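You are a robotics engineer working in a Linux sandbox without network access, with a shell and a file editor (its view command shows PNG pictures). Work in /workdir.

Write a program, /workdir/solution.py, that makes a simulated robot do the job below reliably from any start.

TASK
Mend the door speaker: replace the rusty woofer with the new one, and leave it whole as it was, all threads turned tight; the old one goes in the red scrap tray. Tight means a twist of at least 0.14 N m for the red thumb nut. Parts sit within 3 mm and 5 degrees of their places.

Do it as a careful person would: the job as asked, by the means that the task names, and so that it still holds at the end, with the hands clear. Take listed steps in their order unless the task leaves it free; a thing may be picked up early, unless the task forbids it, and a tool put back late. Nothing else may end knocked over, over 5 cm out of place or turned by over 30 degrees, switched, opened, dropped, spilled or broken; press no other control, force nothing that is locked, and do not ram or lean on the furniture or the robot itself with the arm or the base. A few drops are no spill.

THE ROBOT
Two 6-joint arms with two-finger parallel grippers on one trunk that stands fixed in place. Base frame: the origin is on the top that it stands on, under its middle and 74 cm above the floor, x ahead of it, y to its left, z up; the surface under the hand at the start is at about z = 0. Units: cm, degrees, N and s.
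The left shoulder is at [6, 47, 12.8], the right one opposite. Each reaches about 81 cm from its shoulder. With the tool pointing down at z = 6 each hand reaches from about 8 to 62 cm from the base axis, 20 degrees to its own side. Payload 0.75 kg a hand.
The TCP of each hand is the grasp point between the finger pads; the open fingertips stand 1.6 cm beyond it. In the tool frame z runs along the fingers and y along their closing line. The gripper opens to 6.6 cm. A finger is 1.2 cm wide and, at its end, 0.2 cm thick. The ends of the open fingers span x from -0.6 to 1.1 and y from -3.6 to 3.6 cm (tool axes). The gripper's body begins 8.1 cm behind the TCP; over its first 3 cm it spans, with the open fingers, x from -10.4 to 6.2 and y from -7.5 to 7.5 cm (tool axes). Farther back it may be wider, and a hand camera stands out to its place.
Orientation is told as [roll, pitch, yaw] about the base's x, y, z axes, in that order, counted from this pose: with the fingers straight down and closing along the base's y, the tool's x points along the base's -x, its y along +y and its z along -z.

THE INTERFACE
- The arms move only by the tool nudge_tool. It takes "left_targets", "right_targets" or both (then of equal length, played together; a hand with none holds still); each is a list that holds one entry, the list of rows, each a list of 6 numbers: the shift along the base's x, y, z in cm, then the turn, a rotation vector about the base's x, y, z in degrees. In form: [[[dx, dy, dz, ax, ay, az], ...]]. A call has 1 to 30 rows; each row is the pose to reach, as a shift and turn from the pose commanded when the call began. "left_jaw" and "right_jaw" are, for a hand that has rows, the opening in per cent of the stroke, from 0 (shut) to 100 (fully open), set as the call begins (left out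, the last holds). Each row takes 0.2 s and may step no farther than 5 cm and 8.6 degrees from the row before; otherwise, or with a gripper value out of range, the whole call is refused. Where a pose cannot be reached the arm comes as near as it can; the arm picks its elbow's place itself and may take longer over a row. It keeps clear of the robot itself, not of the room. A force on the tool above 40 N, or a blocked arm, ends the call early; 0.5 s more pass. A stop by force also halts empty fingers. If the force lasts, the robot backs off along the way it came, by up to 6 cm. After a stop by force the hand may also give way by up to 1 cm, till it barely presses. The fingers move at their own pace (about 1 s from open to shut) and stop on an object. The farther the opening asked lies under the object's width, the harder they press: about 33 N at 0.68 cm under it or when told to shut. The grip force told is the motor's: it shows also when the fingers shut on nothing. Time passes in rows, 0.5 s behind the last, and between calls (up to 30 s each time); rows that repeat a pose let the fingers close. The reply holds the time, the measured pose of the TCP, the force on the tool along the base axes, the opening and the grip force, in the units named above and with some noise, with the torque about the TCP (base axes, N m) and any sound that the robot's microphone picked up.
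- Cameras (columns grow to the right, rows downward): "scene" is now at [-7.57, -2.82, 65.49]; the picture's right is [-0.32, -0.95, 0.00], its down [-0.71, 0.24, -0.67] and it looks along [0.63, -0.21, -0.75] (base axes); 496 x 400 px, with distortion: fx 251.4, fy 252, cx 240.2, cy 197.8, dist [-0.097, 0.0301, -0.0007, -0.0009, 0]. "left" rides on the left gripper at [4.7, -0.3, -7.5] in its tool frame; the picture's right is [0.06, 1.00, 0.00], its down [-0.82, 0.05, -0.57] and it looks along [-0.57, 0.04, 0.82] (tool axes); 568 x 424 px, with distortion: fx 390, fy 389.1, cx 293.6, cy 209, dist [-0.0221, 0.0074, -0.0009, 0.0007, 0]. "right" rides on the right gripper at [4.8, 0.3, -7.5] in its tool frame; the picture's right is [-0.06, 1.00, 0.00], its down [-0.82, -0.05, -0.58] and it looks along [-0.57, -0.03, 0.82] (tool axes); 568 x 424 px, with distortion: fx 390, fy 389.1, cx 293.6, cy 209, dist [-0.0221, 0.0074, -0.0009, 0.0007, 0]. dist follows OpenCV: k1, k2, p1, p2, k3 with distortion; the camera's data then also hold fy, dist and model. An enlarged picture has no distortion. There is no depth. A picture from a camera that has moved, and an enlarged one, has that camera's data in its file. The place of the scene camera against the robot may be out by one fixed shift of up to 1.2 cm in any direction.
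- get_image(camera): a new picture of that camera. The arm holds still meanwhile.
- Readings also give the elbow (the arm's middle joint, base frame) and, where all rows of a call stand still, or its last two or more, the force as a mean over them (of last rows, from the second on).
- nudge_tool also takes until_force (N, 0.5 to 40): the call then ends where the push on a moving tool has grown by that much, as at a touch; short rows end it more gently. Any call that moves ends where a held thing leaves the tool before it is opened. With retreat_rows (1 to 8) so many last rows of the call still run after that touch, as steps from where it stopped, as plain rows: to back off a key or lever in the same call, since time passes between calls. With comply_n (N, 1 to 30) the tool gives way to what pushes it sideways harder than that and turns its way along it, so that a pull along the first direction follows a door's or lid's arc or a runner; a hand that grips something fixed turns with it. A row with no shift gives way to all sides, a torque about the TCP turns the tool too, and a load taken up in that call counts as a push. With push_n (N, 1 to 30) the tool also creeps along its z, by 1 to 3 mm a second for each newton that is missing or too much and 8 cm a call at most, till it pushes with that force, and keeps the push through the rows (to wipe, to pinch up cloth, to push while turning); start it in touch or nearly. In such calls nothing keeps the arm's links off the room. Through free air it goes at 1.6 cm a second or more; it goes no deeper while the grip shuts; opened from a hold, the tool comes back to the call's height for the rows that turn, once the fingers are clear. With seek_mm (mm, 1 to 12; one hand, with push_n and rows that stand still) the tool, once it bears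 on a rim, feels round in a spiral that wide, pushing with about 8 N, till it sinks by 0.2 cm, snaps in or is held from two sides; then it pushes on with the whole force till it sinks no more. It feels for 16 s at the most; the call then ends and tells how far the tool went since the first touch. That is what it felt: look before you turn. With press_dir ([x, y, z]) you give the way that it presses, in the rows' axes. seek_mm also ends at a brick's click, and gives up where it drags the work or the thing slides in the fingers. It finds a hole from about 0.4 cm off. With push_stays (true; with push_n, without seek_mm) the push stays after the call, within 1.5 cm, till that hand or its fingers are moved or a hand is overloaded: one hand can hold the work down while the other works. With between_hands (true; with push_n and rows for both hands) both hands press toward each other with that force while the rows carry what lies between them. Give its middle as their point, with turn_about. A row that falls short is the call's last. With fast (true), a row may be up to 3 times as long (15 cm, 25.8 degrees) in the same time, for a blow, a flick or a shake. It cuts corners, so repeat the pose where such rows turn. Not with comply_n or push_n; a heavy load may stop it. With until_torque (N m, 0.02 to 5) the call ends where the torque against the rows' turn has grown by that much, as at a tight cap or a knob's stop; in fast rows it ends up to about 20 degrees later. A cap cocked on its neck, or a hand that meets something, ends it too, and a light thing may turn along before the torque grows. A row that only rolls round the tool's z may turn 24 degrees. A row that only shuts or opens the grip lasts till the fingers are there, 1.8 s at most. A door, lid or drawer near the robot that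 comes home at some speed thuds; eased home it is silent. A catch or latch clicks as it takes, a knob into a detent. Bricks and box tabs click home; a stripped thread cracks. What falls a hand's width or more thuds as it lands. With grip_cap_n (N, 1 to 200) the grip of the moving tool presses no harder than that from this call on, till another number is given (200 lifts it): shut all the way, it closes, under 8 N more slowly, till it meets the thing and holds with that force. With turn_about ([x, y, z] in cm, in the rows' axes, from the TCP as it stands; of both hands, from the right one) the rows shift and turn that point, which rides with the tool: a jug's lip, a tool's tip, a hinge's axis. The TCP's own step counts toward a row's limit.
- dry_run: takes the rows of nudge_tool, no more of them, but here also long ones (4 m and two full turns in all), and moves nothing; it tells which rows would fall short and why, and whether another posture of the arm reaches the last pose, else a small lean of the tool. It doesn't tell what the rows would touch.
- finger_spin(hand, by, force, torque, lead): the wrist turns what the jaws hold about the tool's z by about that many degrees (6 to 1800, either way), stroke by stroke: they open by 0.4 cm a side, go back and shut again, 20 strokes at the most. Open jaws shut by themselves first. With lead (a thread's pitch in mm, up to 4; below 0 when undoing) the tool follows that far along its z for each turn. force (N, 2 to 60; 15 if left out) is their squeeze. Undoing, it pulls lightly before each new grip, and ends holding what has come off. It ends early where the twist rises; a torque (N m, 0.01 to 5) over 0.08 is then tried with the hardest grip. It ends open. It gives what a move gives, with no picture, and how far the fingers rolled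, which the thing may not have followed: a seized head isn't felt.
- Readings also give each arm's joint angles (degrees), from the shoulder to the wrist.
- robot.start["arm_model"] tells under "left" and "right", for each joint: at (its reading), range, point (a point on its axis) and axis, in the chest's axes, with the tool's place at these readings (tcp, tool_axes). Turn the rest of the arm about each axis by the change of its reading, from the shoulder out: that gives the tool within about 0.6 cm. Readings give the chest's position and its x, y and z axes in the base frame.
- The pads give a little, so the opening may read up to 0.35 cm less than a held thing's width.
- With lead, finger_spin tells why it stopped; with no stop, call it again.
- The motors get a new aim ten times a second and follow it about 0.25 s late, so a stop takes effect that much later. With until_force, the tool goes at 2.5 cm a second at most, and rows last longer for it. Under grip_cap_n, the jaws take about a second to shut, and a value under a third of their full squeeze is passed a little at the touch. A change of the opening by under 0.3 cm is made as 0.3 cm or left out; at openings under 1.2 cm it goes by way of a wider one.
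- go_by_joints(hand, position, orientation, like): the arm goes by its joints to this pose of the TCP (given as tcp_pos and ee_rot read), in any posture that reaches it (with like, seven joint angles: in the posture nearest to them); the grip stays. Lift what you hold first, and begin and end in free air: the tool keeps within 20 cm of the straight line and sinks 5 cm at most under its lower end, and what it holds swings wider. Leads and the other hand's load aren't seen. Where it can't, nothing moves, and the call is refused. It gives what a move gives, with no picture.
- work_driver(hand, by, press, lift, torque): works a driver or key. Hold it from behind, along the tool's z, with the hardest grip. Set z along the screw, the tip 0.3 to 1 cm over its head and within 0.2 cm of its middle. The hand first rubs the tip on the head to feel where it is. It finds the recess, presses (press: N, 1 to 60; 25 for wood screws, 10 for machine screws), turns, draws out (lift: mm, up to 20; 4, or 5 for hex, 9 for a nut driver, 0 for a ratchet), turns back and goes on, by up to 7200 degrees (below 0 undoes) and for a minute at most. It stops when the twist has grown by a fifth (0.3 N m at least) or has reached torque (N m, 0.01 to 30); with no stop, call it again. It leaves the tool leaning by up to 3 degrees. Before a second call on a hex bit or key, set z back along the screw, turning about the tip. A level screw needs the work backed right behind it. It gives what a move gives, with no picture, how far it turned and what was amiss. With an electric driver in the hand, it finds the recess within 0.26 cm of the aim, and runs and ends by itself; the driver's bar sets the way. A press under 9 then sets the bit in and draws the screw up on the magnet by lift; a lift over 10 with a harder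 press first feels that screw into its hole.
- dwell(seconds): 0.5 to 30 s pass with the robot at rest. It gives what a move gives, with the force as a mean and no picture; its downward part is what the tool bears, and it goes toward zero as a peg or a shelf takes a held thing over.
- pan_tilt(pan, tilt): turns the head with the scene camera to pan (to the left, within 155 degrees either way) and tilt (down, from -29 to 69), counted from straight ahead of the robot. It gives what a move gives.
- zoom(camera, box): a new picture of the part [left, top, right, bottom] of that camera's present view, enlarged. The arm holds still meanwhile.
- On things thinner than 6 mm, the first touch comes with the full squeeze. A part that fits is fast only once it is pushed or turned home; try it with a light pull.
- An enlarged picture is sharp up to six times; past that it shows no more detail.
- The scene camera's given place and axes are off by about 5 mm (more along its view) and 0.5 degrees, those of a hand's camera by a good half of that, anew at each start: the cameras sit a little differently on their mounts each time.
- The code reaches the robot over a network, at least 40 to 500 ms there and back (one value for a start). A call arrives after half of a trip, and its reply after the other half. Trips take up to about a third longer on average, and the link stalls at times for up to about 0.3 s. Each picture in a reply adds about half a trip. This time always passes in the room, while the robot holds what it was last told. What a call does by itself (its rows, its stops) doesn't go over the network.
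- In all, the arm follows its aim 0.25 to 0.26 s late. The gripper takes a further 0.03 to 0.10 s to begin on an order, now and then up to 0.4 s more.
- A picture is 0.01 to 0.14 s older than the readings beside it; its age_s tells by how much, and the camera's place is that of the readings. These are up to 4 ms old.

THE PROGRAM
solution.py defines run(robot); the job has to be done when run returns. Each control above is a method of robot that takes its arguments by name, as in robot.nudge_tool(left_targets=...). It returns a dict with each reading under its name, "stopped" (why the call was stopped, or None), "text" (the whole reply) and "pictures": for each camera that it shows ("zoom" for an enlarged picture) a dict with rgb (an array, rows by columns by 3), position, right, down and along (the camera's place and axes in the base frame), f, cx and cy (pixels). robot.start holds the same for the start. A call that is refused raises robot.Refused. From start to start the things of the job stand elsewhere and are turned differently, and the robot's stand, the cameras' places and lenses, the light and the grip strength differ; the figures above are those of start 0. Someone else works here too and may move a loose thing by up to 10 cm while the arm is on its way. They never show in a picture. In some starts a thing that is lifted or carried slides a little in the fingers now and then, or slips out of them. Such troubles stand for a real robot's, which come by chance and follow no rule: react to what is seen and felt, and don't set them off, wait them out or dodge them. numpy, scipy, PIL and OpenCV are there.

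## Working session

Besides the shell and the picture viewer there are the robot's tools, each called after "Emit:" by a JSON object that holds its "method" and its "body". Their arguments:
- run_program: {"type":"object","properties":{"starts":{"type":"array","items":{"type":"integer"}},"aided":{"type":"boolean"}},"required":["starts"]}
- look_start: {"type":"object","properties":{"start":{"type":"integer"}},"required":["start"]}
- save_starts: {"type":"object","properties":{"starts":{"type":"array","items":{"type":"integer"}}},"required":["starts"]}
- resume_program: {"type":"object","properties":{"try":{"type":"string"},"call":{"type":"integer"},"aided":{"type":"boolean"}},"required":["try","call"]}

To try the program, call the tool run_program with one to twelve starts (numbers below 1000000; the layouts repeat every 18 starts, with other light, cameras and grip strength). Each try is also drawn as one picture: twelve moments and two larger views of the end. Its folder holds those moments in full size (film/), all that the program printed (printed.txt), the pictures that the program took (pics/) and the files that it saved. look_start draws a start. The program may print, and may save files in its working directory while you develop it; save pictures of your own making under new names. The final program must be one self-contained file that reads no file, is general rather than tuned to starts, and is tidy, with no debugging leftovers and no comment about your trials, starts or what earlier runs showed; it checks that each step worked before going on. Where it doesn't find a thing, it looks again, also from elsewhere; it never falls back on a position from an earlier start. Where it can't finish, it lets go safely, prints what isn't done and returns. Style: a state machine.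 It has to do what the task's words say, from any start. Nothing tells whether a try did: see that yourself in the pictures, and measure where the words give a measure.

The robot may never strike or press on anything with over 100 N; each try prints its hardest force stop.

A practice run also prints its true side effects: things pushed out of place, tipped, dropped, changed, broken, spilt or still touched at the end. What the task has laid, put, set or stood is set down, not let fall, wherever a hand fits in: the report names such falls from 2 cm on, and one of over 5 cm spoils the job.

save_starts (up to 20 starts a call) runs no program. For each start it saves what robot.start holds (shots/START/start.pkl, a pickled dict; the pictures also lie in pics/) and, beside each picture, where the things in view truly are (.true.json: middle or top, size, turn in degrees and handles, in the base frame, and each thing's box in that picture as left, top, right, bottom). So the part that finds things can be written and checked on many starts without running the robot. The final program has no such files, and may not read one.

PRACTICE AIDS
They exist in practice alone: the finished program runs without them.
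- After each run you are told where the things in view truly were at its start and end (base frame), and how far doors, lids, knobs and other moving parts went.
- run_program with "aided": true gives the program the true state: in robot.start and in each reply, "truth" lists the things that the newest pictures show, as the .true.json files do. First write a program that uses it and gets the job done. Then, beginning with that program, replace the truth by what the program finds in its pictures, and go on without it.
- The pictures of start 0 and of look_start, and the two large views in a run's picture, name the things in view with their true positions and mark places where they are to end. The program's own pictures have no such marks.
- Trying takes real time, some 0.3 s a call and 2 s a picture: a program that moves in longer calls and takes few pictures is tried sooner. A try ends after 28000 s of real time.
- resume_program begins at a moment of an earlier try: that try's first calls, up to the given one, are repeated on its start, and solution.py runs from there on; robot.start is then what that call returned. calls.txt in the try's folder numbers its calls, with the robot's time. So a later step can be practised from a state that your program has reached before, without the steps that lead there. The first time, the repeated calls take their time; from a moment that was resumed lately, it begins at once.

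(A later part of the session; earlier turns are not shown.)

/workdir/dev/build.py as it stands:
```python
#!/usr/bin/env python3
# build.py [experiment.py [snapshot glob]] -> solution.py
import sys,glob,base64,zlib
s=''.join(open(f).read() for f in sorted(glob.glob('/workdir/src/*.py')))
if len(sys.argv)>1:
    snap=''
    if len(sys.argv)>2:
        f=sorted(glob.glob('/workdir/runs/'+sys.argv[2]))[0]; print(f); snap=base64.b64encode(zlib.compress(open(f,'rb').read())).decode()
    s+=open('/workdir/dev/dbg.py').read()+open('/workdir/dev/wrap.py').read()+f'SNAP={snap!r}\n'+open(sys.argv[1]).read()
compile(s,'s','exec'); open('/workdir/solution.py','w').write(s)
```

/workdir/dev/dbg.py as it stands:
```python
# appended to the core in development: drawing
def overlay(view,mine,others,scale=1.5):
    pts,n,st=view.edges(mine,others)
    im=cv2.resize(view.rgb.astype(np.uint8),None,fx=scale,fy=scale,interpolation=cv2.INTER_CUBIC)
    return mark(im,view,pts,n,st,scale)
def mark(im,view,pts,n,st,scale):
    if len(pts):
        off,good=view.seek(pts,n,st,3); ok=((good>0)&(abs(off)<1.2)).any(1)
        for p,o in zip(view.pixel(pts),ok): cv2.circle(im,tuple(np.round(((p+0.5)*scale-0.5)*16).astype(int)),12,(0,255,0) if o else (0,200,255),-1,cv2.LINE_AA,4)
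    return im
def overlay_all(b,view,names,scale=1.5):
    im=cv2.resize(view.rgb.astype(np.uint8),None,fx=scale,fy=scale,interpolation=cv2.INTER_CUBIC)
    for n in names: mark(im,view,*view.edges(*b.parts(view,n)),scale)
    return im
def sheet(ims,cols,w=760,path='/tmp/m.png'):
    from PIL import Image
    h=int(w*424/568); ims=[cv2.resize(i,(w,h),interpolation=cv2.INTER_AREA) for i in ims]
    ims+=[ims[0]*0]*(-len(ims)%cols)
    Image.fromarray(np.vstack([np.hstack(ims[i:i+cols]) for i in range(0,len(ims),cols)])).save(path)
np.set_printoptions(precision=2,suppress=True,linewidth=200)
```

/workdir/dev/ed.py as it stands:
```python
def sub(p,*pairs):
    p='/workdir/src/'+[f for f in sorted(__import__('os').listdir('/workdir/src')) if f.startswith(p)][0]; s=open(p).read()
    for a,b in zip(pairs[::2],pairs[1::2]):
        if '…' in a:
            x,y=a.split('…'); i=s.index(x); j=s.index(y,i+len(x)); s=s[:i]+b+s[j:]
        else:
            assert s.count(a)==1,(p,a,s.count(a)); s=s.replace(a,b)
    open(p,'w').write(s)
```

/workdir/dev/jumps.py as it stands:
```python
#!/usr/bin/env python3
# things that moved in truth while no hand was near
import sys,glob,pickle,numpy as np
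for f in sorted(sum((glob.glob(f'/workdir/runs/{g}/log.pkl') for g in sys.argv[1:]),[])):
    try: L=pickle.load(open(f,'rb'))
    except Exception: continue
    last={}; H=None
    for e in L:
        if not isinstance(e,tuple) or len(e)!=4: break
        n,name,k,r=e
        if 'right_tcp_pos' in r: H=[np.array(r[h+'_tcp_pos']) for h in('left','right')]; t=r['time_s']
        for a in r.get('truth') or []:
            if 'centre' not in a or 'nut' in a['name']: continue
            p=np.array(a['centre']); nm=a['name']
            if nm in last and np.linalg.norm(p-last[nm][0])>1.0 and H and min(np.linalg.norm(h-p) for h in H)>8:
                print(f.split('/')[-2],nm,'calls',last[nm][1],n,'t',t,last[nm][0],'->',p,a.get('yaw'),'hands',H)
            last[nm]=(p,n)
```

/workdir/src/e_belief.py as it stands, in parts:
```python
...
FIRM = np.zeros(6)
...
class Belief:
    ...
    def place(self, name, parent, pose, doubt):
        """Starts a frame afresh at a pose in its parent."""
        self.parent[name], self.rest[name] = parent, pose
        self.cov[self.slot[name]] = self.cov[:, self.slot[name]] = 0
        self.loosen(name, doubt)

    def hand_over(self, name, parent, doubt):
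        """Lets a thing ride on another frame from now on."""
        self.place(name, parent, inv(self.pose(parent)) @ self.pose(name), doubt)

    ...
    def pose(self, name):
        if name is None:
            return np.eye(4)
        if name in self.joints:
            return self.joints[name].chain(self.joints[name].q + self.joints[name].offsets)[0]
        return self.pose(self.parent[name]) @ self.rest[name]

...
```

```bash
cd /workdir; python3 - <<'P'
import sys; sys.path.insert(0,'dev')
from ed import sub
sub('g',"self.world.hand_over(nut, 'baffle', FIRM)\n            raise","self.world.place(nut, 'baffle', inv(self.pose('baffle')) @ seen, FIRM)\n            raise")
P
cat dev/core.py | head; ls runs/032_start43/snap runs/032_start41/snap; grep -E "INJECT|SETBACK|SEARCH|TRUTH" runs/032_start41/out.txt | cut -c1-250 | tail -22; cat dev/xc.py | head -5; diff <(cat dev/xc.py) dev/x8.py | head
```

```text
import glob
exec(compile(''.join(open(f).read() for f in sorted(glob.glob('/workdir/src/*.py')))+open('/workdir/dev/dbg.py').read(),'/tmp/core_all.py','exec'))
open('/tmp/core_all.py','w').write(''.join(open(f).read() for f in sorted(glob.glob('/workdir/src/*.py')))+open('/workdir/dev/dbg.py').read())
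runs/032_start41/snap:
000_survey.pkl
016_calibrate.pkl
036_fetch.pkl
038_recover.pkl
045_uncover.pkl
070_park_cover.pkl
077_recover.pkl
082_park_cover.pkl
108_undo.pkl
164_park_nut.pkl
174_undo.pkl
234_park_nut.pkl
244_scrap.pkl
263_recover.pkl
272_scrap.pkl
303_seat.pkl
318_recover.pkl
320_recover.pkl
322_recover.pkl
324_recover.pkl
326_recover.pkl
328_give_up.pkl
333_end.pkl

runs/032_start43/snap:
000_survey.pkl
016_calibrate.pkl
036_fetch.pkl
059_uncover.pkl
088_park_cover.pkl
095_recover.pkl
100_park_cover.pkl
101_recover.pkl
103_park_cover.pkl
104_recover.pkl
106_park_cover.pkl
107_recover.pkl
109_park_cover.pkl
110_give_up.pkl
111_end.pkl
SEARCH 10 scene tray True [ 33.45 -39.02   1.33  -0.07   0.21 179.57]
SEARCH 12 scene new woofer True [  29.15   12.22    1.32    0.01    0.08 -103.96]
SEARCH 16 scene new woofer True [  29.08   12.19    1.35    0.01    0.1  -103.83]
SETBACK fetch Lost('the new woofer is not where it was') call 38
SEARCH 44 scene new woofer True [  27.06    5.07    1.75   -0.6    -0.11 -103.56]
TRUTH recovered [('new woofer', [27.5, 4.9, 3.6], 77.0, 0), ('splash cover', [28.8, -14.8, 8.1], -90.0, 0), ('d scrap tray', [32.8, -39.1, 2.6], -90.0, 0), ('eaker baffle', [28.8, -14.8, 3.5], -90.0, 0)]
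INJECT park_cover cover at [ 28.12 -14.89  10.95] call 74
SETBACK park_cover Trouble('injected drop') call 77
SEARCH 81 scene cover True [ 27.02 -15.44   5.4    3.66  -0.62 -93.75]
TRUTH recovered [('new woofer', [27.5, 4.9, 3.6], 77.0, 0), ('splash cover', [27.4, -15.9, 8.7], -93.0, 4), ('d scrap tray', [32.8, -39.1, 2.6], -90.0, 0), ('eaker baffle', [28.7, -15.0, 3.5], -90.0, 0)]
SEARCH 108 scene tray False 
INJECT scrap rusty woofer at [ 28.54 -15.1    8.69] call 261
SETBACK scrap Trouble('injected drop') call 263
SEARCH 269 scene rusty woofer True [ 28.63 -15.05   5.91 -10.81  10.35 -89.83]
TRUTH recovered [('new woofer', [27.5, 4.9, 3.6], 77.0, 0), ('ed thumb nut', [24.0, -21.6, 5.6], 6.0, 0), ('splash cover', [8.8, -23.3, 3.8], -90.0, 0), ('rusty woofer', [29.6, -15.2, 8.0], -90.0, 13), ('d scrap tray', [32.8, -39.1, 2.6], -90.0, 0), 
INJECT seat new woofer at [27.27  5.17  2.77] call 315
SETBACK seat Trouble('injected drop') call 318
SETBACK recover Trouble('the right arm cannot reach [27.3  5.3 14.8]') call 320
SETBACK recover Trouble('the right arm cannot reach [27.3  5.4 15.3]') call 322
SETBACK recover Trouble('the right arm cannot reach [27.4  5.5 15.9]') call 324
SETBACK recover Trouble('the right arm cannot reach [27.4  5.6 16.6]') call 326
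SETBACK recover Trouble('the right arm cannot reach [27.5  5.7 17.3]') call 328
_g=Handling.gained
def gained(s,*a):
    g=_g(s,*a); P('GAINED',round(g,2)); return g
Handling.gained=gained
def rel(job,name,tag=''):
20a21
> def experiment(job,state): states(job,state)
```

```bash
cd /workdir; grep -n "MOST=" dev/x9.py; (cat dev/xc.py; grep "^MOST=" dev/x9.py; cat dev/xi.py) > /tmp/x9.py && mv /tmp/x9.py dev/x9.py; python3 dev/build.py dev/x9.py
```

```text
27:MOST=3; ODDS={'fetch':0.06,'park_cover':0.3,'scrap':0.3,'seat':0.3,'close':0.3}
```

Emit:
{"method": "run_program", "body": {"starts": [41,43,45,52,53,54,55,56,57,58,59,60], "aided": true}}

```text
start 41: the program ran to its end; ended at 962 s after 578 calls; force stops 0; side effects: none; picture: runs/033_start41/film.png
truly, at the start (base frame, cm): new woofer middle [28.2, 11.7, 3.6], turned 76.0 degrees; grey splash cover middle [28.8, -14.8, 8.1], turned -90.0 degrees; scrap top [32.8, -39.1, 1.6], turned -90.0 degrees; red scrap tray middle [32.8, -39.1, 2.6], turned -90.0 degrees; green work shorts middle [28.2, 33.1, 3.4], its own corners (two of the hem, then the upper outer ends) [[27.2, 28.5, 0.1], [40.1, 29.4, 0.1], [40.0, 39.8, 0.5], [25.2, 42.4, 0.2]], the middle of its top edge [35.8, 35.1, 0.1], 18% lying open; speaker baffle middle [28.8, -14.8, 3.5], turned -90.0 degrees; green work board middle [30.8, -14.8, 0.6], turned -90.0 degrees; speaker leaflet middle [57.2, -12.6, 13.3], turned -87.0 degrees
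truly, at the end (base frame, cm): new woofer middle [28.6, -15.0, 6.7], turned -91.0 degrees; grey splash cover middle [28.6, -15.0, 8.1], turned -91.0 degrees; rusty woofer middle [33.2, -39.2, 4.0], turned -90.0 degrees; scrap top [32.8, -39.1, 1.6], turned -90.0 degrees; green work shorts middle [28.2, 33.1, 3.4], its own corners (two of the hem, then the upper outer ends) [[27.2, 28.5, 0.1], [40.1, 29.4, 0.1], [40.0, 39.8, 0.5], [25.2, 42.4, 0.2]], the middle of its top edge [35.8, 35.1, 0.1], 18% lying open; red scrap tray middle [32.8, -39.1, 2.6], turned -90.0 degrees; speaker baffle middle [28.6, -15.0, 3.5], turned -91.0 degrees; green work board middle [30.8, -14.8, 0.6], turned -90.0 degrees
Setback in fetch: injected drop
Setback in park_cover: injected drop
Setback in scrap: injected drop
The speaker is mended.

start 43: the program ran to its end; ended at 976 s after 606 calls; force stops 0; side effects: none; picture: runs/033_start43/film.png
truly, at the start (base frame, cm): new woofer middle [36.5, 17.8, 3.6], turned 113.0 degrees; grey splash cover middle [33.8, -9.8, 8.1], turned -90.0 degrees; scrap top [37.8, -34.1, 1.6], turned -90.0 degrees; red scrap tray middle [37.8, -34.1, 2.6], turned -90.0 degrees; speaker baffle middle [33.8, -9.8, 3.5], turned -90.0 degrees; green work board middle [35.8, -9.8, 0.6], turned -90.0 degrees; speaker leaflet middle [61.9, -7.3, 13.3], turned -91.0 degrees; green work shorts middle [33.2, 38.1, 3.4], its own corners (two of the hem, then the upper outer ends) [[32.2, 33.5, 0.1], [45.1, 34.4, 0.1], [45.0, 44.8, 0.5], [30.2, 47.4, 0.2]], the middle of its top edge [40.8, 40.1, 0.1], 18% lying open
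truly, at the end (base frame, cm): new woofer middle [33.4, -10.1, 6.7], turned -89.0 degrees; grey splash cover middle [33.4, -10.1, 8.1], turned -89.0 degrees; rusty woofer middle [38.2, -34.2, 4.0], turned -91.0 degrees; scrap top [37.8, -34.1, 1.6], turned -90.0 degrees; green work shorts middle [33.2, 38.1, 3.4], its own corners (two of the hem, then the upper outer ends) [[32.2, 33.5, 0.1], [45.1, 34.4, 0.1], [45.0, 44.8, 0.5], [30.2, 47.4, 0.2]], the middle of its top edge [40.8, 40.1, 0.1], 18% lying open; red scrap tray middle [37.8, -34.1, 2.6], turned -90.0 degrees; speaker baffle middle [33.4, -10.1, 3.5], turned -89.0 degrees; green work board middle [35.8, -9.8, 0.6], turned -90.0 degrees
Setback in park_cover: injected drop
Setback in scrap: injected drop
Setback in seat: injected drop
The speaker is mended.

start 45: the program ran to its end; ended at 974 s after 659 calls; force stops 0; side effects: none; picture: runs/033_start45/film.png
truly, at the start (base frame, cm): new woofer middle [38.4, 10.8, 3.6], turned 36.0 degrees; grey splash cover middle [33.8, -14.8, 8.1], turned -90.0 degrees; scrap top [37.8, -39.1, 1.6], turned -90.0 degrees; green work shorts middle [33.2, 33.1, 3.4], its own corners (two of the hem, then the upper outer ends) [[32.2, 28.5, 0.1], [45.1, 29.4, 0.1], [45.0, 39.8, 0.5], [30.2, 42.4, 0.2]], the middle of its top edge [40.8, 35.1, 0.1], 18% lying open; red scrap tray middle [37.8, -39.1, 2.6], turned -90.0 degrees; speaker baffle middle [33.8, -14.8, 3.5], turned -90.0 degrees; green work board middle [35.8, -14.8, 0.6], turned -90.0 degrees
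truly, at the end (base frame, cm): new woofer middle [33.5, -15.1, 6.7], turned -91.0 degrees; grey splash cover middle [33.5, -15.1, 8.1], turned -91.0 degrees; rusty woofer middle [38.0, -39.1, 4.0], turned -75.0 degrees; scrap top [37.8, -39.1, 1.6], turned -90.0 degrees; green work shorts middle [33.2, 33.1, 3.4], its own corners (two of the hem, then the upper outer ends) [[32.2, 28.5, 0.1], [45.1, 29.4, 0.1], [45.0, 39.8, 0.5], [30.2, 42.4, 0.2]], the middle of its top edge [40.8, 35.1, 0.1], 18% lying open; red scrap tray middle [37.8, -39.1, 2.6], turned -90.0 degrees; speaker baffle middle [33.5, -15.1, 3.5], turned -91.0 degrees; green work board middle [35.8, -14.8, 0.6], turned -90.0 degrees
Setback in scrap: injected drop
Setback in scrap: stopped in row 5 (right hand): the held thing left the tool; the commanded pose is now the measured one
Setback in close: injected drop
Setback in close: the cover is not where it was
The speaker is mended.

start 52: the program ran to its end; ended at 982 s after 584 calls; force stops 0; side effects: none; picture: runs/033_start52/film.png
truly, at the start (base frame, cm): new woofer middle [31.3, 8.3, 3.6], turned -56.0 degrees; grey splash cover middle [33.8, -14.8, 8.1], turned -90.0 degrees; scrap top [37.8, -39.1, 1.6], turned -90.0 degrees; speaker baffle middle [33.8, -14.8, 3.5], turned -90.0 degrees; green work board middle [35.8, -14.8, 0.6], turned -90.0 degrees; red scrap tray middle [37.8, -39.1, 2.6], turned -90.0 degrees; green work shorts middle [33.2, 33.1, 3.4], its own corners (two of the hem, then the upper outer ends) [[32.2, 28.5, 0.1], [45.1, 29.4, 0.1], [45.0, 39.9, 0.5], [30.2, 42.4, 0.2]], the middle of its top edge [40.8, 35.1, 0.1], 18% lying open; speaker leaflet middle [62.3, -14.2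, 13.3], turned -91.0 degrees
truly, at the end (base frame, cm): new woofer middle [33.3, -15.0, 6.7], turned -92.0 degrees; grey splash cover middle [33.4, -15.1, 8.1], turned -92.0 degrees; rusty woofer middle [37.9, -39.2, 4.0], turned -92.0 degrees; scrap top [37.8, -39.1, 1.6], turned -90.0 degrees; green work shorts middle [33.2, 33.1, 3.4], its own corners (two of the hem, then the upper outer ends) [[32.2, 28.5, 0.1], [45.1, 29.4, 0.1], [45.0, 39.9, 0.5], [30.2, 42.4, 0.2]], the middle of its top edge [40.8, 35.1, 0.1], 18% lying open; red scrap tray middle [37.8, -39.1, 2.6], turned -90.0 degrees; speaker baffle middle [33.4, -15.1, 3.5], turned -92.0 degrees; green work board middle [35.8, -14.8, 0.6], turned -90.0 degrees
Setback in fetch: the new woofer is not where it was
Setback in park_cover: injected drop
Setback in scrap: injected drop
Setback in seat: injected drop
The speaker is mended.

start 53: the program ran to its end; ended at 800 s after 531 calls; force stops 0; side effects: none; picture: runs/033_start53/film.png
truly, at the start (base frame, cm): new woofer middle [37.2, 8.1, 3.6], turned 116.0 degrees; grey splash cover middle [28.8, -14.8, 8.1], turned -90.0 degrees; scrap top [32.8, -39.1, 1.6], turned -90.0 degrees; red scrap tray middle [32.8, -39.1, 2.6], turned -90.0 degrees; green work shorts middle [28.2, 33.1, 3.4], its own corners (two of the hem, then the upper outer ends) [[27.2, 28.5, 0.1], [40.1, 29.4, 0.1], [40.0, 39.9, 0.5], [25.2, 42.4, 0.2]], the middle of its top edge [35.8, 35.1, 0.1], 18% lying open; speaker baffle middle [28.8, -14.8, 3.5], turned -90.0 degrees; green work board middle [30.8, -14.8, 0.6], turned -90.0 degrees; speaker leaflet middle [57.3, -12.1, 13.3], turned -89.0 degrees
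truly, at the end (base frame, cm): new woofer middle [28.2, -15.0, 6.7], turned -91.0 degrees; grey splash cover middle [28.3, -15.1, 8.1], turned -91.0 degrees; rusty woofer middle [33.6, -39.4, 4.0], turned -91.0 degrees; scrap top [32.9, -39.1, 1.6], turned -90.0 degrees; green work shorts middle [28.2, 33.1, 3.4], its own corners (two of the hem, then the upper outer ends) [[27.2, 28.5, 0.1], [40.1, 29.4, 0.1], [40.0, 39.9, 0.5], [25.2, 42.4, 0.2]], the middle of its top edge [35.8, 35.1, 0.1], 18% lying open; red scrap tray middle [32.9, -39.1, 2.6], turned -90.0 degrees; speaker baffle middle [28.3, -15.1, 3.5], turned -91.0 degrees; green work board middle [30.8, -14.8, 0.6], turned -90.0 degrees
The speaker is mended.

start 54: the program ran to its end; ended at 1224 s after 651 calls; force stops 0; side effects: none; picture: runs/033_start54/film.png
truly, at the start (base frame, cm): new woofer middle [35.9, 11.7, 3.6], turned -9.0 degrees; grey splash cover middle [33.8, -14.8, 8.1], turned -90.0 degrees; scrap top [37.8, -39.1, 1.6], turned -90.0 degrees; red scrap tray middle [37.8, -39.1, 2.6], turned -90.0 degrees; speaker baffle middle [33.8, -14.8, 3.5], turned -90.0 degrees; green work board middle [35.8, -14.8, 0.6], turned -90.0 degrees; green work shorts middle [33.2, 33.1, 3.4], its own corners (two of the hem, then the upper outer ends) [[32.2, 28.5, 0.1], [45.1, 29.4, 0.1], [45.0, 39.8, 0.5], [30.2, 42.4, 0.2]], the middle of its top edge [40.8, 35.1, 0.1], 18% lying open; speaker leaflet middle [63.2, -11.2, 13.3], turned -90.0 degrees
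truly, at the end (base frame, cm): new woofer middle [33.4, -14.9, 6.7], turned -91.0 degrees; grey splash cover middle [33.4, -15.0, 8.1], turned -91.0 degrees; rusty woofer middle [38.5, -39.2, 4.0], turned -90.0 degrees; scrap top [37.9, -39.1, 1.6], turned -90.0 degrees; green work shorts middle [33.2, 33.1, 3.4], its own corners (two of the hem, then the upper outer ends) [[32.2, 28.5, 0.1], [45.1, 29.4, 0.1], [45.0, 39.8, 0.5], [30.2, 42.4, 0.2]], the middle of its top edge [40.8, 35.1, 0.1], 18% lying open; red scrap tray middle [37.9, -39.1, 2.6], turned -90.0 degrees; speaker baffle middle [33.4, -15.0, 3.5], turned -91.0 degrees; green work board middle [35.8, -14.8, 0.6], turned -90.0 degrees
Setback in park_cover: injected drop
Setback in scrap: injected drop
Setback in seat: injected drop
Setback in seat: the new woofer is not where it was
Setback in seat: stopped in row 13 (right hand): the held thing left the tool; the commanded pose is now the measured one
Setback in seat: the new woofer is not where it was
The speaker is mended.

start 55: the program ran to its end; ended at 933 s after 575 calls; force stops 0; side effects: none; picture: runs/033_start55/film.png
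truly, at the start (base frame, cm): new woofer middle [32.2, 9.3, 3.6], turned -44.0 degrees; grey splash cover middle [28.8, -14.8, 8.1], turned -90.0 degrees; scrap top [32.8, -39.1, 1.6], turned -90.0 degrees; red scrap tray middle [32.8, -39.1, 2.6], turned -90.0 degrees; green work shorts middle [28.2, 33.1, 3.4], its own corners (two of the hem, then the upper outer ends) [[27.2, 28.5, 0.1], [40.1, 29.4, 0.1], [40.0, 39.9, 0.5], [25.2, 42.4, 0.2]], the middle of its top edge [35.8, 35.1, 0.1], 18% lying open; speaker baffle middle [28.8, -14.8, 3.5], turned -90.0 degrees; green work board middle [30.8, -14.8, 0.6], turned -90.0 degrees; speaker leaflet middle [57.2, -8.3, 13.3], turned -89.0 degrees
truly, at the end (base frame, cm): new woofer middle [28.5, -15.0, 6.7], turned -92.0 degrees; grey splash cover middle [28.5, -15.0, 8.1], turned -92.0 degrees; rusty woofer middle [33.1, -39.3, 4.0], turned -91.0 degrees; scrap top [32.8, -39.1, 1.6], turned -90.0 degrees; green work shorts middle [28.2, 33.1, 3.4], its own corners (two of the hem, then the upper outer ends) [[27.2, 28.5, 0.1], [40.1, 29.4, 0.1], [40.0, 39.9, 0.5], [25.2, 42.4, 0.2]], the middle of its top edge [35.8, 35.1, 0.1], 18% lying open; red scrap tray middle [32.8, -39.1, 2.6], turned -90.0 degrees; speaker baffle middle [28.5, -15.0, 3.5], turned -92.0 degrees; green work board middle [30.8, -14.8, 0.6], turned -90.0 degrees
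Setback in uncover: the cover is not where it was
Setback in recover: stopped in row 1 (right hand): the held thing left the tool; the commanded pose is now the measured one
Setback in recover: the left arm does not follow
Setback in park_cover: injected drop
Setback in seat: injected drop
The speaker is mended.

start 56: the program ran to its end; ended at 1045 s after 618 calls; force stops 0; side effects: none; picture: runs/033_start56/film.png
truly, at the start (base frame, cm): new woofer middle [37.7, 5.8, 3.6], turned 78.0 degrees; grey splash cover middle [33.8, -14.8, 8.1], turned -90.0 degrees; scrap top [37.8, -39.1, 1.6], turned -90.0 degrees; red scrap tray middle [37.8, -39.1, 2.6], turned -90.0 degrees; speaker baffle middle [33.8, -14.8, 3.5], turned -90.0 degrees; green work board middle [35.8, -14.8, 0.6], turned -90.0 degrees; green work shorts middle [33.2, 33.1, 3.4], its own corners (two of the hem, then the upper outer ends) [[32.2, 28.5, 0.1], [45.1, 29.4, 0.1], [45.0, 39.9, 0.5], [30.2, 42.4, 0.2]], the middle of its top edge [40.8, 35.1, 0.1], 18% lying open; speaker leaflet middle [62.8, -14.5, 13.3], turned -92.0 degrees
truly, at the end (base frame, cm): new woofer middle [33.7, -15.1, 6.7], turned -91.0 degrees; grey splash cover middle [33.6, -15.1, 8.1], turned -91.0 degrees; rusty woofer middle [38.1, -39.1, 4.0], turned -91.0 degrees; scrap top [37.9, -39.1, 1.6], turned -90.0 degrees; green work shorts middle [33.2, 33.1, 3.4], its own corners (two of the hem, then the upper outer ends) [[32.2, 28.5, 0.1], [45.1, 29.4, 0.1], [45.0, 39.9, 0.5], [30.2, 42.4, 0.2]], the middle of its top edge [40.8, 35.1, 0.1], 18% lying open; red scrap tray middle [37.9, -39.1, 2.6], turned -90.0 degrees; speaker baffle middle [33.6, -15.1, 3.5], turned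 -91.0 degrees; green work board middle [35.8, -14.8, 0.6], turned -90.0 degrees
Setback in scrap: injected drop
Setback in seat: injected drop
Setback in close: injected drop
The speaker is mended.

start 57: the program ran to its end; ended at 836 s after 533 calls; force stops 0; side effects: none; picture: runs/033_start57/film.png
truly, at the start (base frame, cm): new woofer middle [33.6, 11.7, 3.6], turned -26.0 degrees; grey splash cover middle [33.8, -14.8, 8.1], turned -90.0 degrees; scrap top [37.8, -39.1, 1.6], turned -90.0 degrees; speaker baffle middle [33.8, -14.8, 3.5], turned -90.0 degrees; green work board middle [35.8, -14.8, 0.6], turned -90.0 degrees; red scrap tray middle [37.8, -39.1, 2.6], turned -90.0 degrees; green work shorts middle [33.2, 33.1, 3.4], its own corners (two of the hem, then the upper outer ends) [[32.2, 28.5, 0.1], [45.1, 29.4, 0.1], [45.0, 39.9, 0.5], [30.2, 42.4, 0.2]], the middle of its top edge [40.8, 35.1, 0.1], 18% lying open; speaker leaflet middle [62.8, -13.8, 13.3], turned -90.0 degrees
truly, at the end (base frame, cm): new woofer middle [33.3, -15.3, 6.7], turned -91.0 degrees; grey splash cover middle [33.3, -15.2, 8.1], turned -91.0 degrees; rusty woofer middle [38.2, -39.2, 4.0], turned -91.0 degrees; scrap top [37.8, -39.1, 1.6], turned -90.0 degrees; green work shorts middle [33.2, 33.1, 3.4], its own corners (two of the hem, then the upper outer ends) [[32.2, 28.5, 0.1], [45.1, 29.4, 0.1], [45.0, 39.9, 0.5], [30.2, 42.4, 0.2]], the middle of its top edge [40.8, 35.1, 0.1], 18% lying open; red scrap tray middle [37.8, -39.1, 2.6], turned -90.0 degrees; speaker baffle middle [33.3, -15.2, 3.5], turned -91.0 degrees; green work board middle [35.8, -14.8, 0.6], turned -90.0 degrees
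Setback in seat: injected drop
The speaker is mended.

start 58: the program ran to its end; ended at 976 s after 604 calls; force stops 0; side effects: none; picture: runs/033_start58/film.png
truly, at the start (base frame, cm): new woofer middle [29.3, 11.8, 3.6], turned 80.0 degrees; grey splash cover middle [28.8, -14.8, 8.1], turned -90.0 degrees; scrap top [32.8, -39.1, 1.6], turned -90.0 degrees; red scrap tray middle [32.8, -39.1, 2.6], turned -90.0 degrees; speaker baffle middle [28.8, -14.8, 3.5], turned -90.0 degrees; green work board middle [30.8, -14.8, 0.6], turned -90.0 degrees; speaker leaflet middle [57.1, -11.4, 13.3], turned -88.0 degrees; green work shorts middle [28.2, 33.1, 3.4], its own corners (two of the hem, then the upper outer ends) [[27.2, 28.5, 0.1], [40.1, 29.4, 0.1], [40.0, 39.8, 0.5], [25.2, 42.4, 0.2]], the middle of its top edge [35.8, 35.1, 0.1], 18% lying open
truly, at the end (base frame, cm): new woofer middle [28.5, -15.2, 6.7], turned -91.0 degrees; grey splash cover middle [28.5, -15.1, 8.1], turned -91.0 degrees; rusty woofer middle [33.1, -39.2, 4.0], turned -89.0 degrees; scrap top [32.8, -39.1, 1.6], turned -90.0 degrees; green work shorts middle [28.2, 33.1, 3.4], its own corners (two of the hem, then the upper outer ends) [[27.2, 28.5, 0.1], [40.1, 29.4, 0.1], [40.0, 39.8, 0.5], [25.2, 42.4, 0.2]], the middle of its top edge [35.8, 35.1, 0.1], 18% lying open; red scrap tray middle [32.8, -39.1, 2.6], turned -90.0 degrees; speaker baffle middle [28.5, -15.1, 3.5], turned -91.0 degrees; green work board middle [30.8, -14.8, 0.6], turned -90.0 degrees
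Setback in park_cover: injected drop
Setback in scrap: stopped in row 7 (right hand): the held thing left the tool; the commanded pose is now the measured one
Setback in scrap: injected drop
Setback in close: injected drop
Setback in close: stopped in row 5 (right hand): the held thing left the tool; the commanded pose is now the measured one
The speaker is mended.

start 59: the program ran to its end; ended at 1062 s after 665 calls; force stops 0; side effects: none; picture: runs/033_start59/film.png
truly, at the start (base frame, cm): new woofer middle [28.2, 11.7, 3.6], turned 76.0 degrees; grey splash cover middle [28.8, -14.8, 8.1], turned -90.0 degrees; scrap top [32.8, -39.1, 1.6], turned -90.0 degrees; red scrap tray middle [32.8, -39.1, 2.6], turned -90.0 degrees; green work shorts middle [28.2, 33.1, 3.4], its own corners (two of the hem, then the upper outer ends) [[27.2, 28.5, 0.1], [40.1, 29.4, 0.1], [40.0, 39.8, 0.5], [25.2, 42.4, 0.2]], the middle of its top edge [35.8, 35.1, 0.1], 18% lying open; speaker baffle middle [28.8, -14.8, 3.5], turned -90.0 degrees; speaker leaflet middle [57.2, -12.6, 13.3], turned -87.0 degrees; green work board middle [30.8, -14.8, 0.6], turned -90.0 degrees
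truly, at the end (base frame, cm): new woofer middle [28.5, -15.2, 6.7], turned -90.0 degrees; red thumb nut middle [28.5, -8.3, 5.9], turned 1.0 degrees; red thumb nut middle [28.5, -21.9, 5.8], turned -19.0 degrees; grey splash cover middle [3.3, -16.5, 3.8], turned -91.0 degrees; rusty woofer middle [33.5, -39.2, 4.0], turned -74.0 degrees; scrap top [32.8, -39.1, 1.6], turned -90.0 degrees; green work shorts middle [28.2, 33.1, 3.4], its own corners (two of the hem, then the upper outer ends) [[27.2, 28.5, 0.1], [40.1, 29.4, 0.1], [40.0, 39.8, 0.5], [25.2, 42.4, 0.2]], the middle of its top edge [35.8, 35.1, 0.1], 18% lying open; red scrap tray middle [32.8, -39.1, 2.6], turned -90.0 degrees; speaker baffle middle [28.5, -15.1, 3.5], turned -90.0 degrees; green work board middle [30.8, -14.8, 0.6], turned -90.0 degrees
Setback in park_cover: stopped in row 6 (right hand): the held thing left the tool; the commanded pose is now the measured one
Setback in park_cover: injected drop
Setback in scrap: injected drop
Setback in seat: injected drop
Setback in close: the cover is not where it was
Setback in close: the cover is not where it was
Setback in close: the cover is not where it was
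Setback in close: the cover is not where it was
Setback in close: the cover is not where it was
Not done: cover back on

start 60: the program ran to its end; ended at 1322 s after 660 calls; force stops 0; side effects: none; picture: runs/033_start60/film.png
truly, at the start (base frame, cm): new woofer middle [37.5, 7.2, 3.6], turned 41.0 degrees; grey splash cover middle [33.8, -14.8, 8.1], turned -90.0 degrees; scrap top [37.8, -39.1, 1.6], turned -90.0 degrees; red scrap tray middle [37.8, -39.1, 2.6], turned -90.0 degrees; green work shorts middle [33.2, 33.1, 3.4], its own corners (two of the hem, then the upper outer ends) [[32.2, 28.5, 0.1], [45.1, 29.4, 0.1], [45.0, 39.8, 0.5], [30.2, 42.4, 0.2]], the middle of its top edge [40.8, 35.1, 0.1], 18% lying open; speaker leaflet middle [61.2, -20.2, 13.3], turned -90.0 degrees; speaker baffle middle [33.8, -14.8, 3.5], turned -90.0 degrees; green work board middle [35.8, -14.8, 0.6], turned -90.0 degrees
truly, at the end (base frame, cm): new woofer middle [33.6, -14.9, 6.7], turned -90.0 degrees; grey splash cover middle [33.5, -15.0, 8.1], turned 90.0 degrees; rusty woofer middle [37.8, -39.2, 4.0], turned -90.0 degrees; scrap top [37.8, -39.1, 1.6], turned -90.0 degrees; green work shorts middle [33.2, 33.1, 3.4], its own corners (two of the hem, then the upper outer ends) [[32.2, 28.5, 0.1], [45.1, 29.4, 0.1], [45.0, 39.8, 0.5], [30.2, 42.4, 0.2]], the middle of its top edge [40.8, 35.1, 0.1], 18% lying open; red scrap tray middle [37.8, -39.1, 2.6], turned -90.0 degrees; speaker baffle middle [33.5, -15.0, 3.5], turned -90.0 degrees; green work board middle [35.8, -14.8, 0.6], turned -90.0 degrees
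Setback in park_cover: stopped in row 6 (right hand): the held thing left the tool; the commanded pose is now the measured one
Setback in park_cover: injected drop
Setback in park_cover: stopped in row 5 (right hand): the held thing left the tool; the commanded pose is now the measured one
Setback in seat: injected drop
Setback in close: injected drop
The speaker is mended.
```

```bash
cd /workdir; grep -n -A60 "=== close" runs/033_start59/out.txt | grep -v "miss" | cut -c1-240 | head -50; python3 dev/jumps.py '033_start59'
```

```text
835:=== close call 597 t 926.4 offsets [-0.42 -0.2   0.88  1.39  1.07 -0.86] [ 0.67  1.09 -0.23 -3.12  2.4   0.7 ]
836- 598 t928.5 nudge_ r {'rows': 3, 'to': [-0.07, -0.15, 2.56, -0.05, -0.04, -0.1], 'right_jaw': 60.6060606060606} p [28.24, -7.83, 12.62] [0.4, -3.1, 14.9] F [-1.1, -1.4, -6.8] Tz 0.02 w 4.02 0.1 
838- 599 t932.9 nudge_ r {'rows': 19, 'to': [-20.34, -11.88, -1.79, -4.76, -1.33, 74.81], 'right_jaw': 60.6060606060606} p [8.2, -19.32, 12.39] [-1.2, -1.1, 89.4] F [1.2, 8.2, -0.1] Tz -0.01 w 4.02 0.0 
840-   see 600 right cover: NO 0/130 d[0. 0. 0. 0. 0. 0.] 23/131 d[ 0.09 -0.74 -0.01 -0.01  0.    0.27] ->  [  7.9  -20.06  -0.58  -0.12   0.08 -90.5 ]
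841-SETBACK close Lost('the cover is not where it was') call 600
842-=== recover call 600 t 932.9 offsets [-0.42 -0.2   0.88  1.39  1.07 -0.86] [ 0.67  1.09 -0.23 -3.12  2.4   0.7 ]
843- 601 t934.0 nudge_ r {'rows': 1, 'to': [0.1, 0.33, -0.19, 0.1, -0.05, -0.43]} p [8.2, -19.34, 12.38] [-1.2, -1.0, 89.6] F [0.4, 2.7, 1.4] Tz -0.03 w 4.02 0.1 
844- 602 t935.1 nudge_ r {'rows': 2, 'to': [0.0, 0.0, 0.0, 0.0, 0.0, 0.0], 'right_jaw': 79.09090909090908} p [8.11, -19.28, 12.4] [-1.3, -1.2, 89.5] F [-1.4, 1.3, -1.1] Tz -0.01 w 5.23 0.0 
845- 603 t937.4 nudge_ r {'rows': 8, 'to': [-0.05, -0.03, 4.6, 1.03, -0.12, -0.07]} p [8.12, -19.4, 16.32] [-1.4, -1.4, 89.5] F [-1.1, 0.1, -7.1] Tz -0.02 w 5.23 0.0 
847- 604 t940.4 nudge_ r {'rows': 12, 'to': [12.94, -7.31, 5.85, -0.56, 0.86, -45.24]} p [20.83, -26.59, 22.87] [-1.0, -1.9, 44.6] F [-5.0, -4.4, -6.9] Tz 0.02 w 5.23 0.0 
849- 605 t943.6 nudge_ r {'rows': 13, 'to': [6.79, -15.83, 6.28, 0.04, -0.13, -45.34]} p [27.63, -42.22, 29.13] [-1.2, -2.4, -0.8] F [-6.2, -0.1, -6.7] Tz -0.04 w 5.23 0.1 
851-   see 607 scene cover: ok 276/379 d[ 0.46 -0.   -0.01 -0.04 -3.65 -0.29] ->  [  2.45 -16.8   -0.23  -3.36  -2.41 -91.25]
852-SEARCH 607 scene cover True [  2.45 -16.8   -0.23  -3.36  -2.41 -91.25]
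853-TRUTH recovered [('new woofer', [28.5, -15.2, 6.7], -90.0, 0), ('ed thumb nut', [28.5, -21.9, 5.8], -19.0, 0), ('splash cover', [3.3, -16.5, 3.8], -91.0, 0), ('rusty woofer', [33.5, -39.2, 4.0], -74.0, 0), ('d scrap tray', [32.8, -39.1,
854:=== close call 610 t 943.6 offsets [-0.42 -0.2   0.88  1.39  1.07 -0.86] [ 0.67  1.09 -0.23 -3.12  2.4   0.7 ]
855- 611 t955.9 nudge_ r {'rows': 9, 'to': [-3.82, 10.14, -4.65, -0.22, 1.31, 23.09], 'right_jaw': 60.6060606060606} p [24.01, -32.33, 24.99] [-1.0, -1.4, 21.8] F [1.1, 0.6, 6.5] Tz -0.01 w 4.02 0.1 
857- 612 t958.1 nudge_ r {'rows': 8, 'to': [-6.98, 7.42, -3.94, -0.3, 0.97, 22.65], 'right_jaw': 60.6060606060606} p [17.12, -24.8, 21.02] [-0.7, -0.2, 44.3] F [-0.1, -0.6, 2.6] Tz 0.0 w 4.02 0.0 
859- 613 t961.3 nudge_ r {'rows': 13, 'to': [-14.49, 10.03, -7.68, -0.99, 0.64, 44.4], 'right_jaw': 60.6060606060606} p [2.72, -15.15, 12.88] [-0.5, 1.6, 88.7] F [1.8, -7.2, -1.4] Tz 0.0 w 4.02 0.1 
861-   see 614 right cover: NO 57/131 d[-0.02  0.18  0.03 -0.02  0.11  0.06] 72/132 d[-0.24  0.22 -0.19  0.09  0.17  0.14] ->  [  2.45 -16.8   -0.23  -3.36  -2.41 -91.25]
862-SETBACK close Lost('the cover is not where it was') call 614
863-=== recover call 614 t 961.3 offsets [-0.42 -0.2   0.88  1.39  1.07 -0.86] [ 0.67  1.09 -0.23 -3.12  2.4   0.7 ]
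864- 615 t962.6 nudge_ r {'rows': 1, 'to': [0.14, -0.3, 0.23, 0.38, 0.0, -0.24]} p [2.7, -15.12, 12.9] [-0.5, 1.6, 88.8] F [-0.2, -1.7, -0.5] Tz 0.02 w 4.02 0.0 
865- 616 t963.8 nudge_ r {'rows': 2, 'to': [0.0, 0.0, 0.0, 0.0, 0.0, 0.0], 'right_jaw': 79.09090909090908} p [2.7, -15.12, 12.91] [-0.5, 1.5, 88.7] F [0.8, -0.7, -1.4] Tz 0.01 w 5.23 0.1 
866- 617 t966.0 nudge_ r {'rows': 8, 'to': [0.06, -0.06, 4.72, 1.14, -0.04, -0.38]} p [2.7, -15.24, 16.92] [-0.5, 1.5, 88.5] F [-1.1, -0.9, -6.7] Tz 0.03 w 5.23 0.1 
868- 618 t969.2 nudge_ r {'rows': 13, 'to': [14.44, -9.94, 5.8, 1.54, -0.27, -44.6]} p [17.18, -24.98, 23.06] [-0.6, -0.6, 44.1] F [0.0, 0.6, -6.1] Tz -0.01 w 5.23 0.0 
870- 619 t971.4 nudge_ r {'rows': 8, 'to': [6.97, -7.2, 2.59, -0.54, -0.02, -21.92]} p [23.94, -32.19, 26.25] [-0.7, -1.3, 21.9] F [-6.6, -3.5, -6.9] Tz -0.01 w 5.23 0.0 
872- 620 t973.6 nudge_ r {'rows': 8, 'to': [3.68, -10.07, 2.92, -0.11, -0.78, -22.62]} p [27.68, -42.14, 29.2] [-0.9, -2.1, -0.5] F [-5.9, -0.8, -7.7] Tz -0.01 w 5.23 0.2 
874-   see 622 scene cover: ok 287/379 d[ 0.55  0.1  -0.94 -0.14 -3.84 -0.41] ->  [  2.54 -16.87  -1.16  -3.34  -2.24 -91.19]
875-SEARCH 622 scene cover True [  2.54 -16.87  -1.16  -3.34  -2.24 -91.19]
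876-TRUTH recovered [('new woofer', [28.5, -15.2, 6.7], -90.0, 0), ('ed thumb nut', [28.5, -21.9, 5.8], -19.0, 0), ('splash cover', [3.3, -16.5, 3.8], -91.0, 0), ('rusty woofer', [33.5, -39.2, 4.0], -74.0, 0), ('d scrap tray', [32.8, -39.1,
877:=== close call 625 t 973.6 offsets [-0.42 -0.2   0.88  1.4   1.07 -0.86] [ 0.67  1.09 -0.23 -3.12  2.4   0.7 ]
878- 626 t985.4 nudge_ r {'rows': 9, 'to': [-3.78, 10.11, -4.69, -0.01, 1.36, 22.66], 'right_jaw': 60.6060606060606} p [24.07, -32.27, 24.89] [-0.7, -1.1, 21.8] F [1.0, -0.8, 3.9] Tz 0.07 w 4.02 0.1 
880- 627 t987.6 nudge_ r {'rows': 8, 'to': [-6.9, 7.34, -4.26, -0.25, 0.75, 22.79], 'right_jaw': 60.6060606060606} p [17.23, -24.9, 20.75] [-0.4, -0.7, 44.4] F [2.6, 0.3, 5.4] Tz 0.0 w 4.02 0.1 
882- 628 t991.0 nudge_ r {'rows': 14, 'to': [-14.49, 10.03, -8.35, -1.4, 0.63, 44.39], 'right_jaw': 60.6060606060606} p [2.81, -15.25, 11.83] [-0.3, 1.8, 88.6] F [1.5, -8.0, -1.8] Tz -0.04 w 4.02 0.0 
884-   see 629 right cover: NO 37/131 d[-0.04  0.1   0.32  0.04 -0.38 -0.05] 59/133 d[-0.75  0.11  0.3   0.09 -0.24  0.65] ->  [  2.54 -16.87  -1.16  -3.34  -2.24 -91.19]
885-SETBACK close Lost('the cover is not where it was') call 629
886-=== recover call 629 t 991.0 offsets [-0.42 -0.2   0.88  1.4   1.07 -0.86] [ 0.67  1.09 -0.23 -3.12  2.4   0.7 ]
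887- 630 t992.1 nudge_ r {'rows': 1, 'to': [0.12, -0.29, 0.19, 0.24, 0.08, -0.45]} p [2.8, -15.22, 11.84] [-0.3, 1.8, 88.7] F [-0.2, -0.3, -0.7] Tz 0.02 w 4.02 0.0 
888- 631 t993.3 nudge_ r {'rows': 2, 'to': [0.0, 0.0, 0.0, 0.0, 0.0, 0.0], 'right_jaw': 79.09090909090908} p [2.8, -15.22, 11.85] [-0.3, 1.8, 88.7] F [-0.2, 0.5, -0.6] Tz 0.01 w 5.23 0.1 
889- 632 t995.5 nudge_ r {'rows': 8, 'to': [0.06, -0.03, 4.71, 1.03, -0.06, -0.25]} p [2.8, -15.36, 15.89] [-0.4, 1.9, 88.5] F [-0.6, -0.8, -6.6] Tz 0.01 w 5.23 0.0 
891- 633 t998.7 nudge_ r {'rows': 13, 'to': [14.42, -9.9, 6.32, 1.69, -0.4, -44.54]} p [17.08, -24.95, 22.52] [-0.6, -0.3, 44.2] F [-0.7, 0.7, -6.5] Tz 0.04 w 5.23 0.1 
893- 634 t1001.0 nudge_ r {'rows': 8, 'to': [6.99, -7.26, 2.82, -0.52, -0.09, -22.32]} p [24.01, -32.3, 25.9] [-0.6, -1.1, 21.5] F [-5.9, -3.1, -7.3] Tz 0.01 w 5.23 0.1 
895- 635 t1003.2 nudge_ r {'rows': 8, 'to': [3.62, -9.97, 3.27, -0.18, -1.0, -22.23]} p [27.73, -42.1, 29.19] [-0.9, -2.2, -0.6] F [-5.8, 0.7, -7.5] Tz -0.02 w 5.23 0.0 
897-   see 637 scene cover: ok 286/379 d[ 0.03  0.02 -0.22 -0.03  0.08  0.11] ->  [  2.54 -16.88  -1.18  -3.4   -2.28 -91.2 ]
898-SEARCH 637 scene cover True [  2.54 -16.88  -1.18  -3.4   -2.28 -91.2 ]
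899-TRUTH recovered [('new woofer', [28.5, -15.2, 6.7], -90.0, 0), ('ed thumb nut', [28.5, -21.9, 5.8], -19.0, 0), ('splash cover', [3.3, -16.5, 3.8], -91.0, 0), ('rusty woofer', [33.5, -39.2, 4.0], -74.0, 0), ('d scrap tray', [32.8, -39.1,
900:=== close call 640 t 1003.2 offsets [-0.42 -0.2   0.88  1.4   1.07 -0.86] [ 0.67  1.09 -0.23 -3.12  2.4   0.7 ]
901- 641 t1014.8 nudge_ r {'rows': 9, 'to': [-3.76, 10.11, -4.7, 0.06, 1.36, 22.55], 'right_jaw': 60.6060606060606} p [24.15, -32.23, 24.8] [-0.5, -1.3, 21.5] F [2.1, 0.7, 4.8] Tz -0.03 w 4.02 0.0 
903- 642 t1017.0 nudge_ r {'rows': 8, 'to': [-6.95, 7.32, -4.18, -0.53, 0.79, 23.01], 'right_jaw': 60.6060606060606} p [17.26, -24.9, 20.8] [-0.4, -0.6, 44.4] F [1.4, 0.6, 4.8] Tz 0.02 w 4.02 0.0 
905- 643 t1020.4 nudge_ r {'rows': 14, 'to': [-14.54, 10.02, -8.43, -1.42, 0.65, 44.42], 'right_jaw': 60.6060606060606} p [2.74, -15.27, 11.84] [-0.7, 1.9, 89.1] F [0.9, -9.0, -1.7] Tz 0.02 w 4.02 0.1 
033_start59 grey splash cover calls 84 85 t 142.9 [ 28.8 -15.   10.2] -> [ 27.7 -14.3   8.7] -90.0 hands [array([27.25, 41.31, 28.86]), array([ 28.7 , -13.49,  18.45])]
033_start59 grey splash cover calls 103 104 t 180.8 [ 18.3 -17.3  14.8] -> [ 12.4 -16.    4.5] -95.0 hands [array([27.25, 41.31, 28.9 ]), array([ 17.79, -16.43,  18.94])]
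033_start59 rusty woofer calls 291 292 t 503.7 [ 31.2 -28.9  10.2] -> [ 30.8 -34.    5.6] -85.0 hands [array([27.26, 41.31, 28.88]), array([ 31.22, -28.47,  12.34])]
033_start59 rusty woofer calls 292 293 t 506.3 [ 30.8 -34.    5.6] -> [ 31.4 -34.8   5.5] -84.0 hands [array([27.25, 41.31, 28.88]), array([ 31.2 , -28.49,  12.35])]
033_start59 grey splash cover calls 598 599 t 932.9 [  8.5 -20.    3.8] -> [  3.3 -16.5   3.8] -91.0 hands [array([27.25, 41.31, 28.88]), array([  8.2 , -19.32,  12.39])]
```

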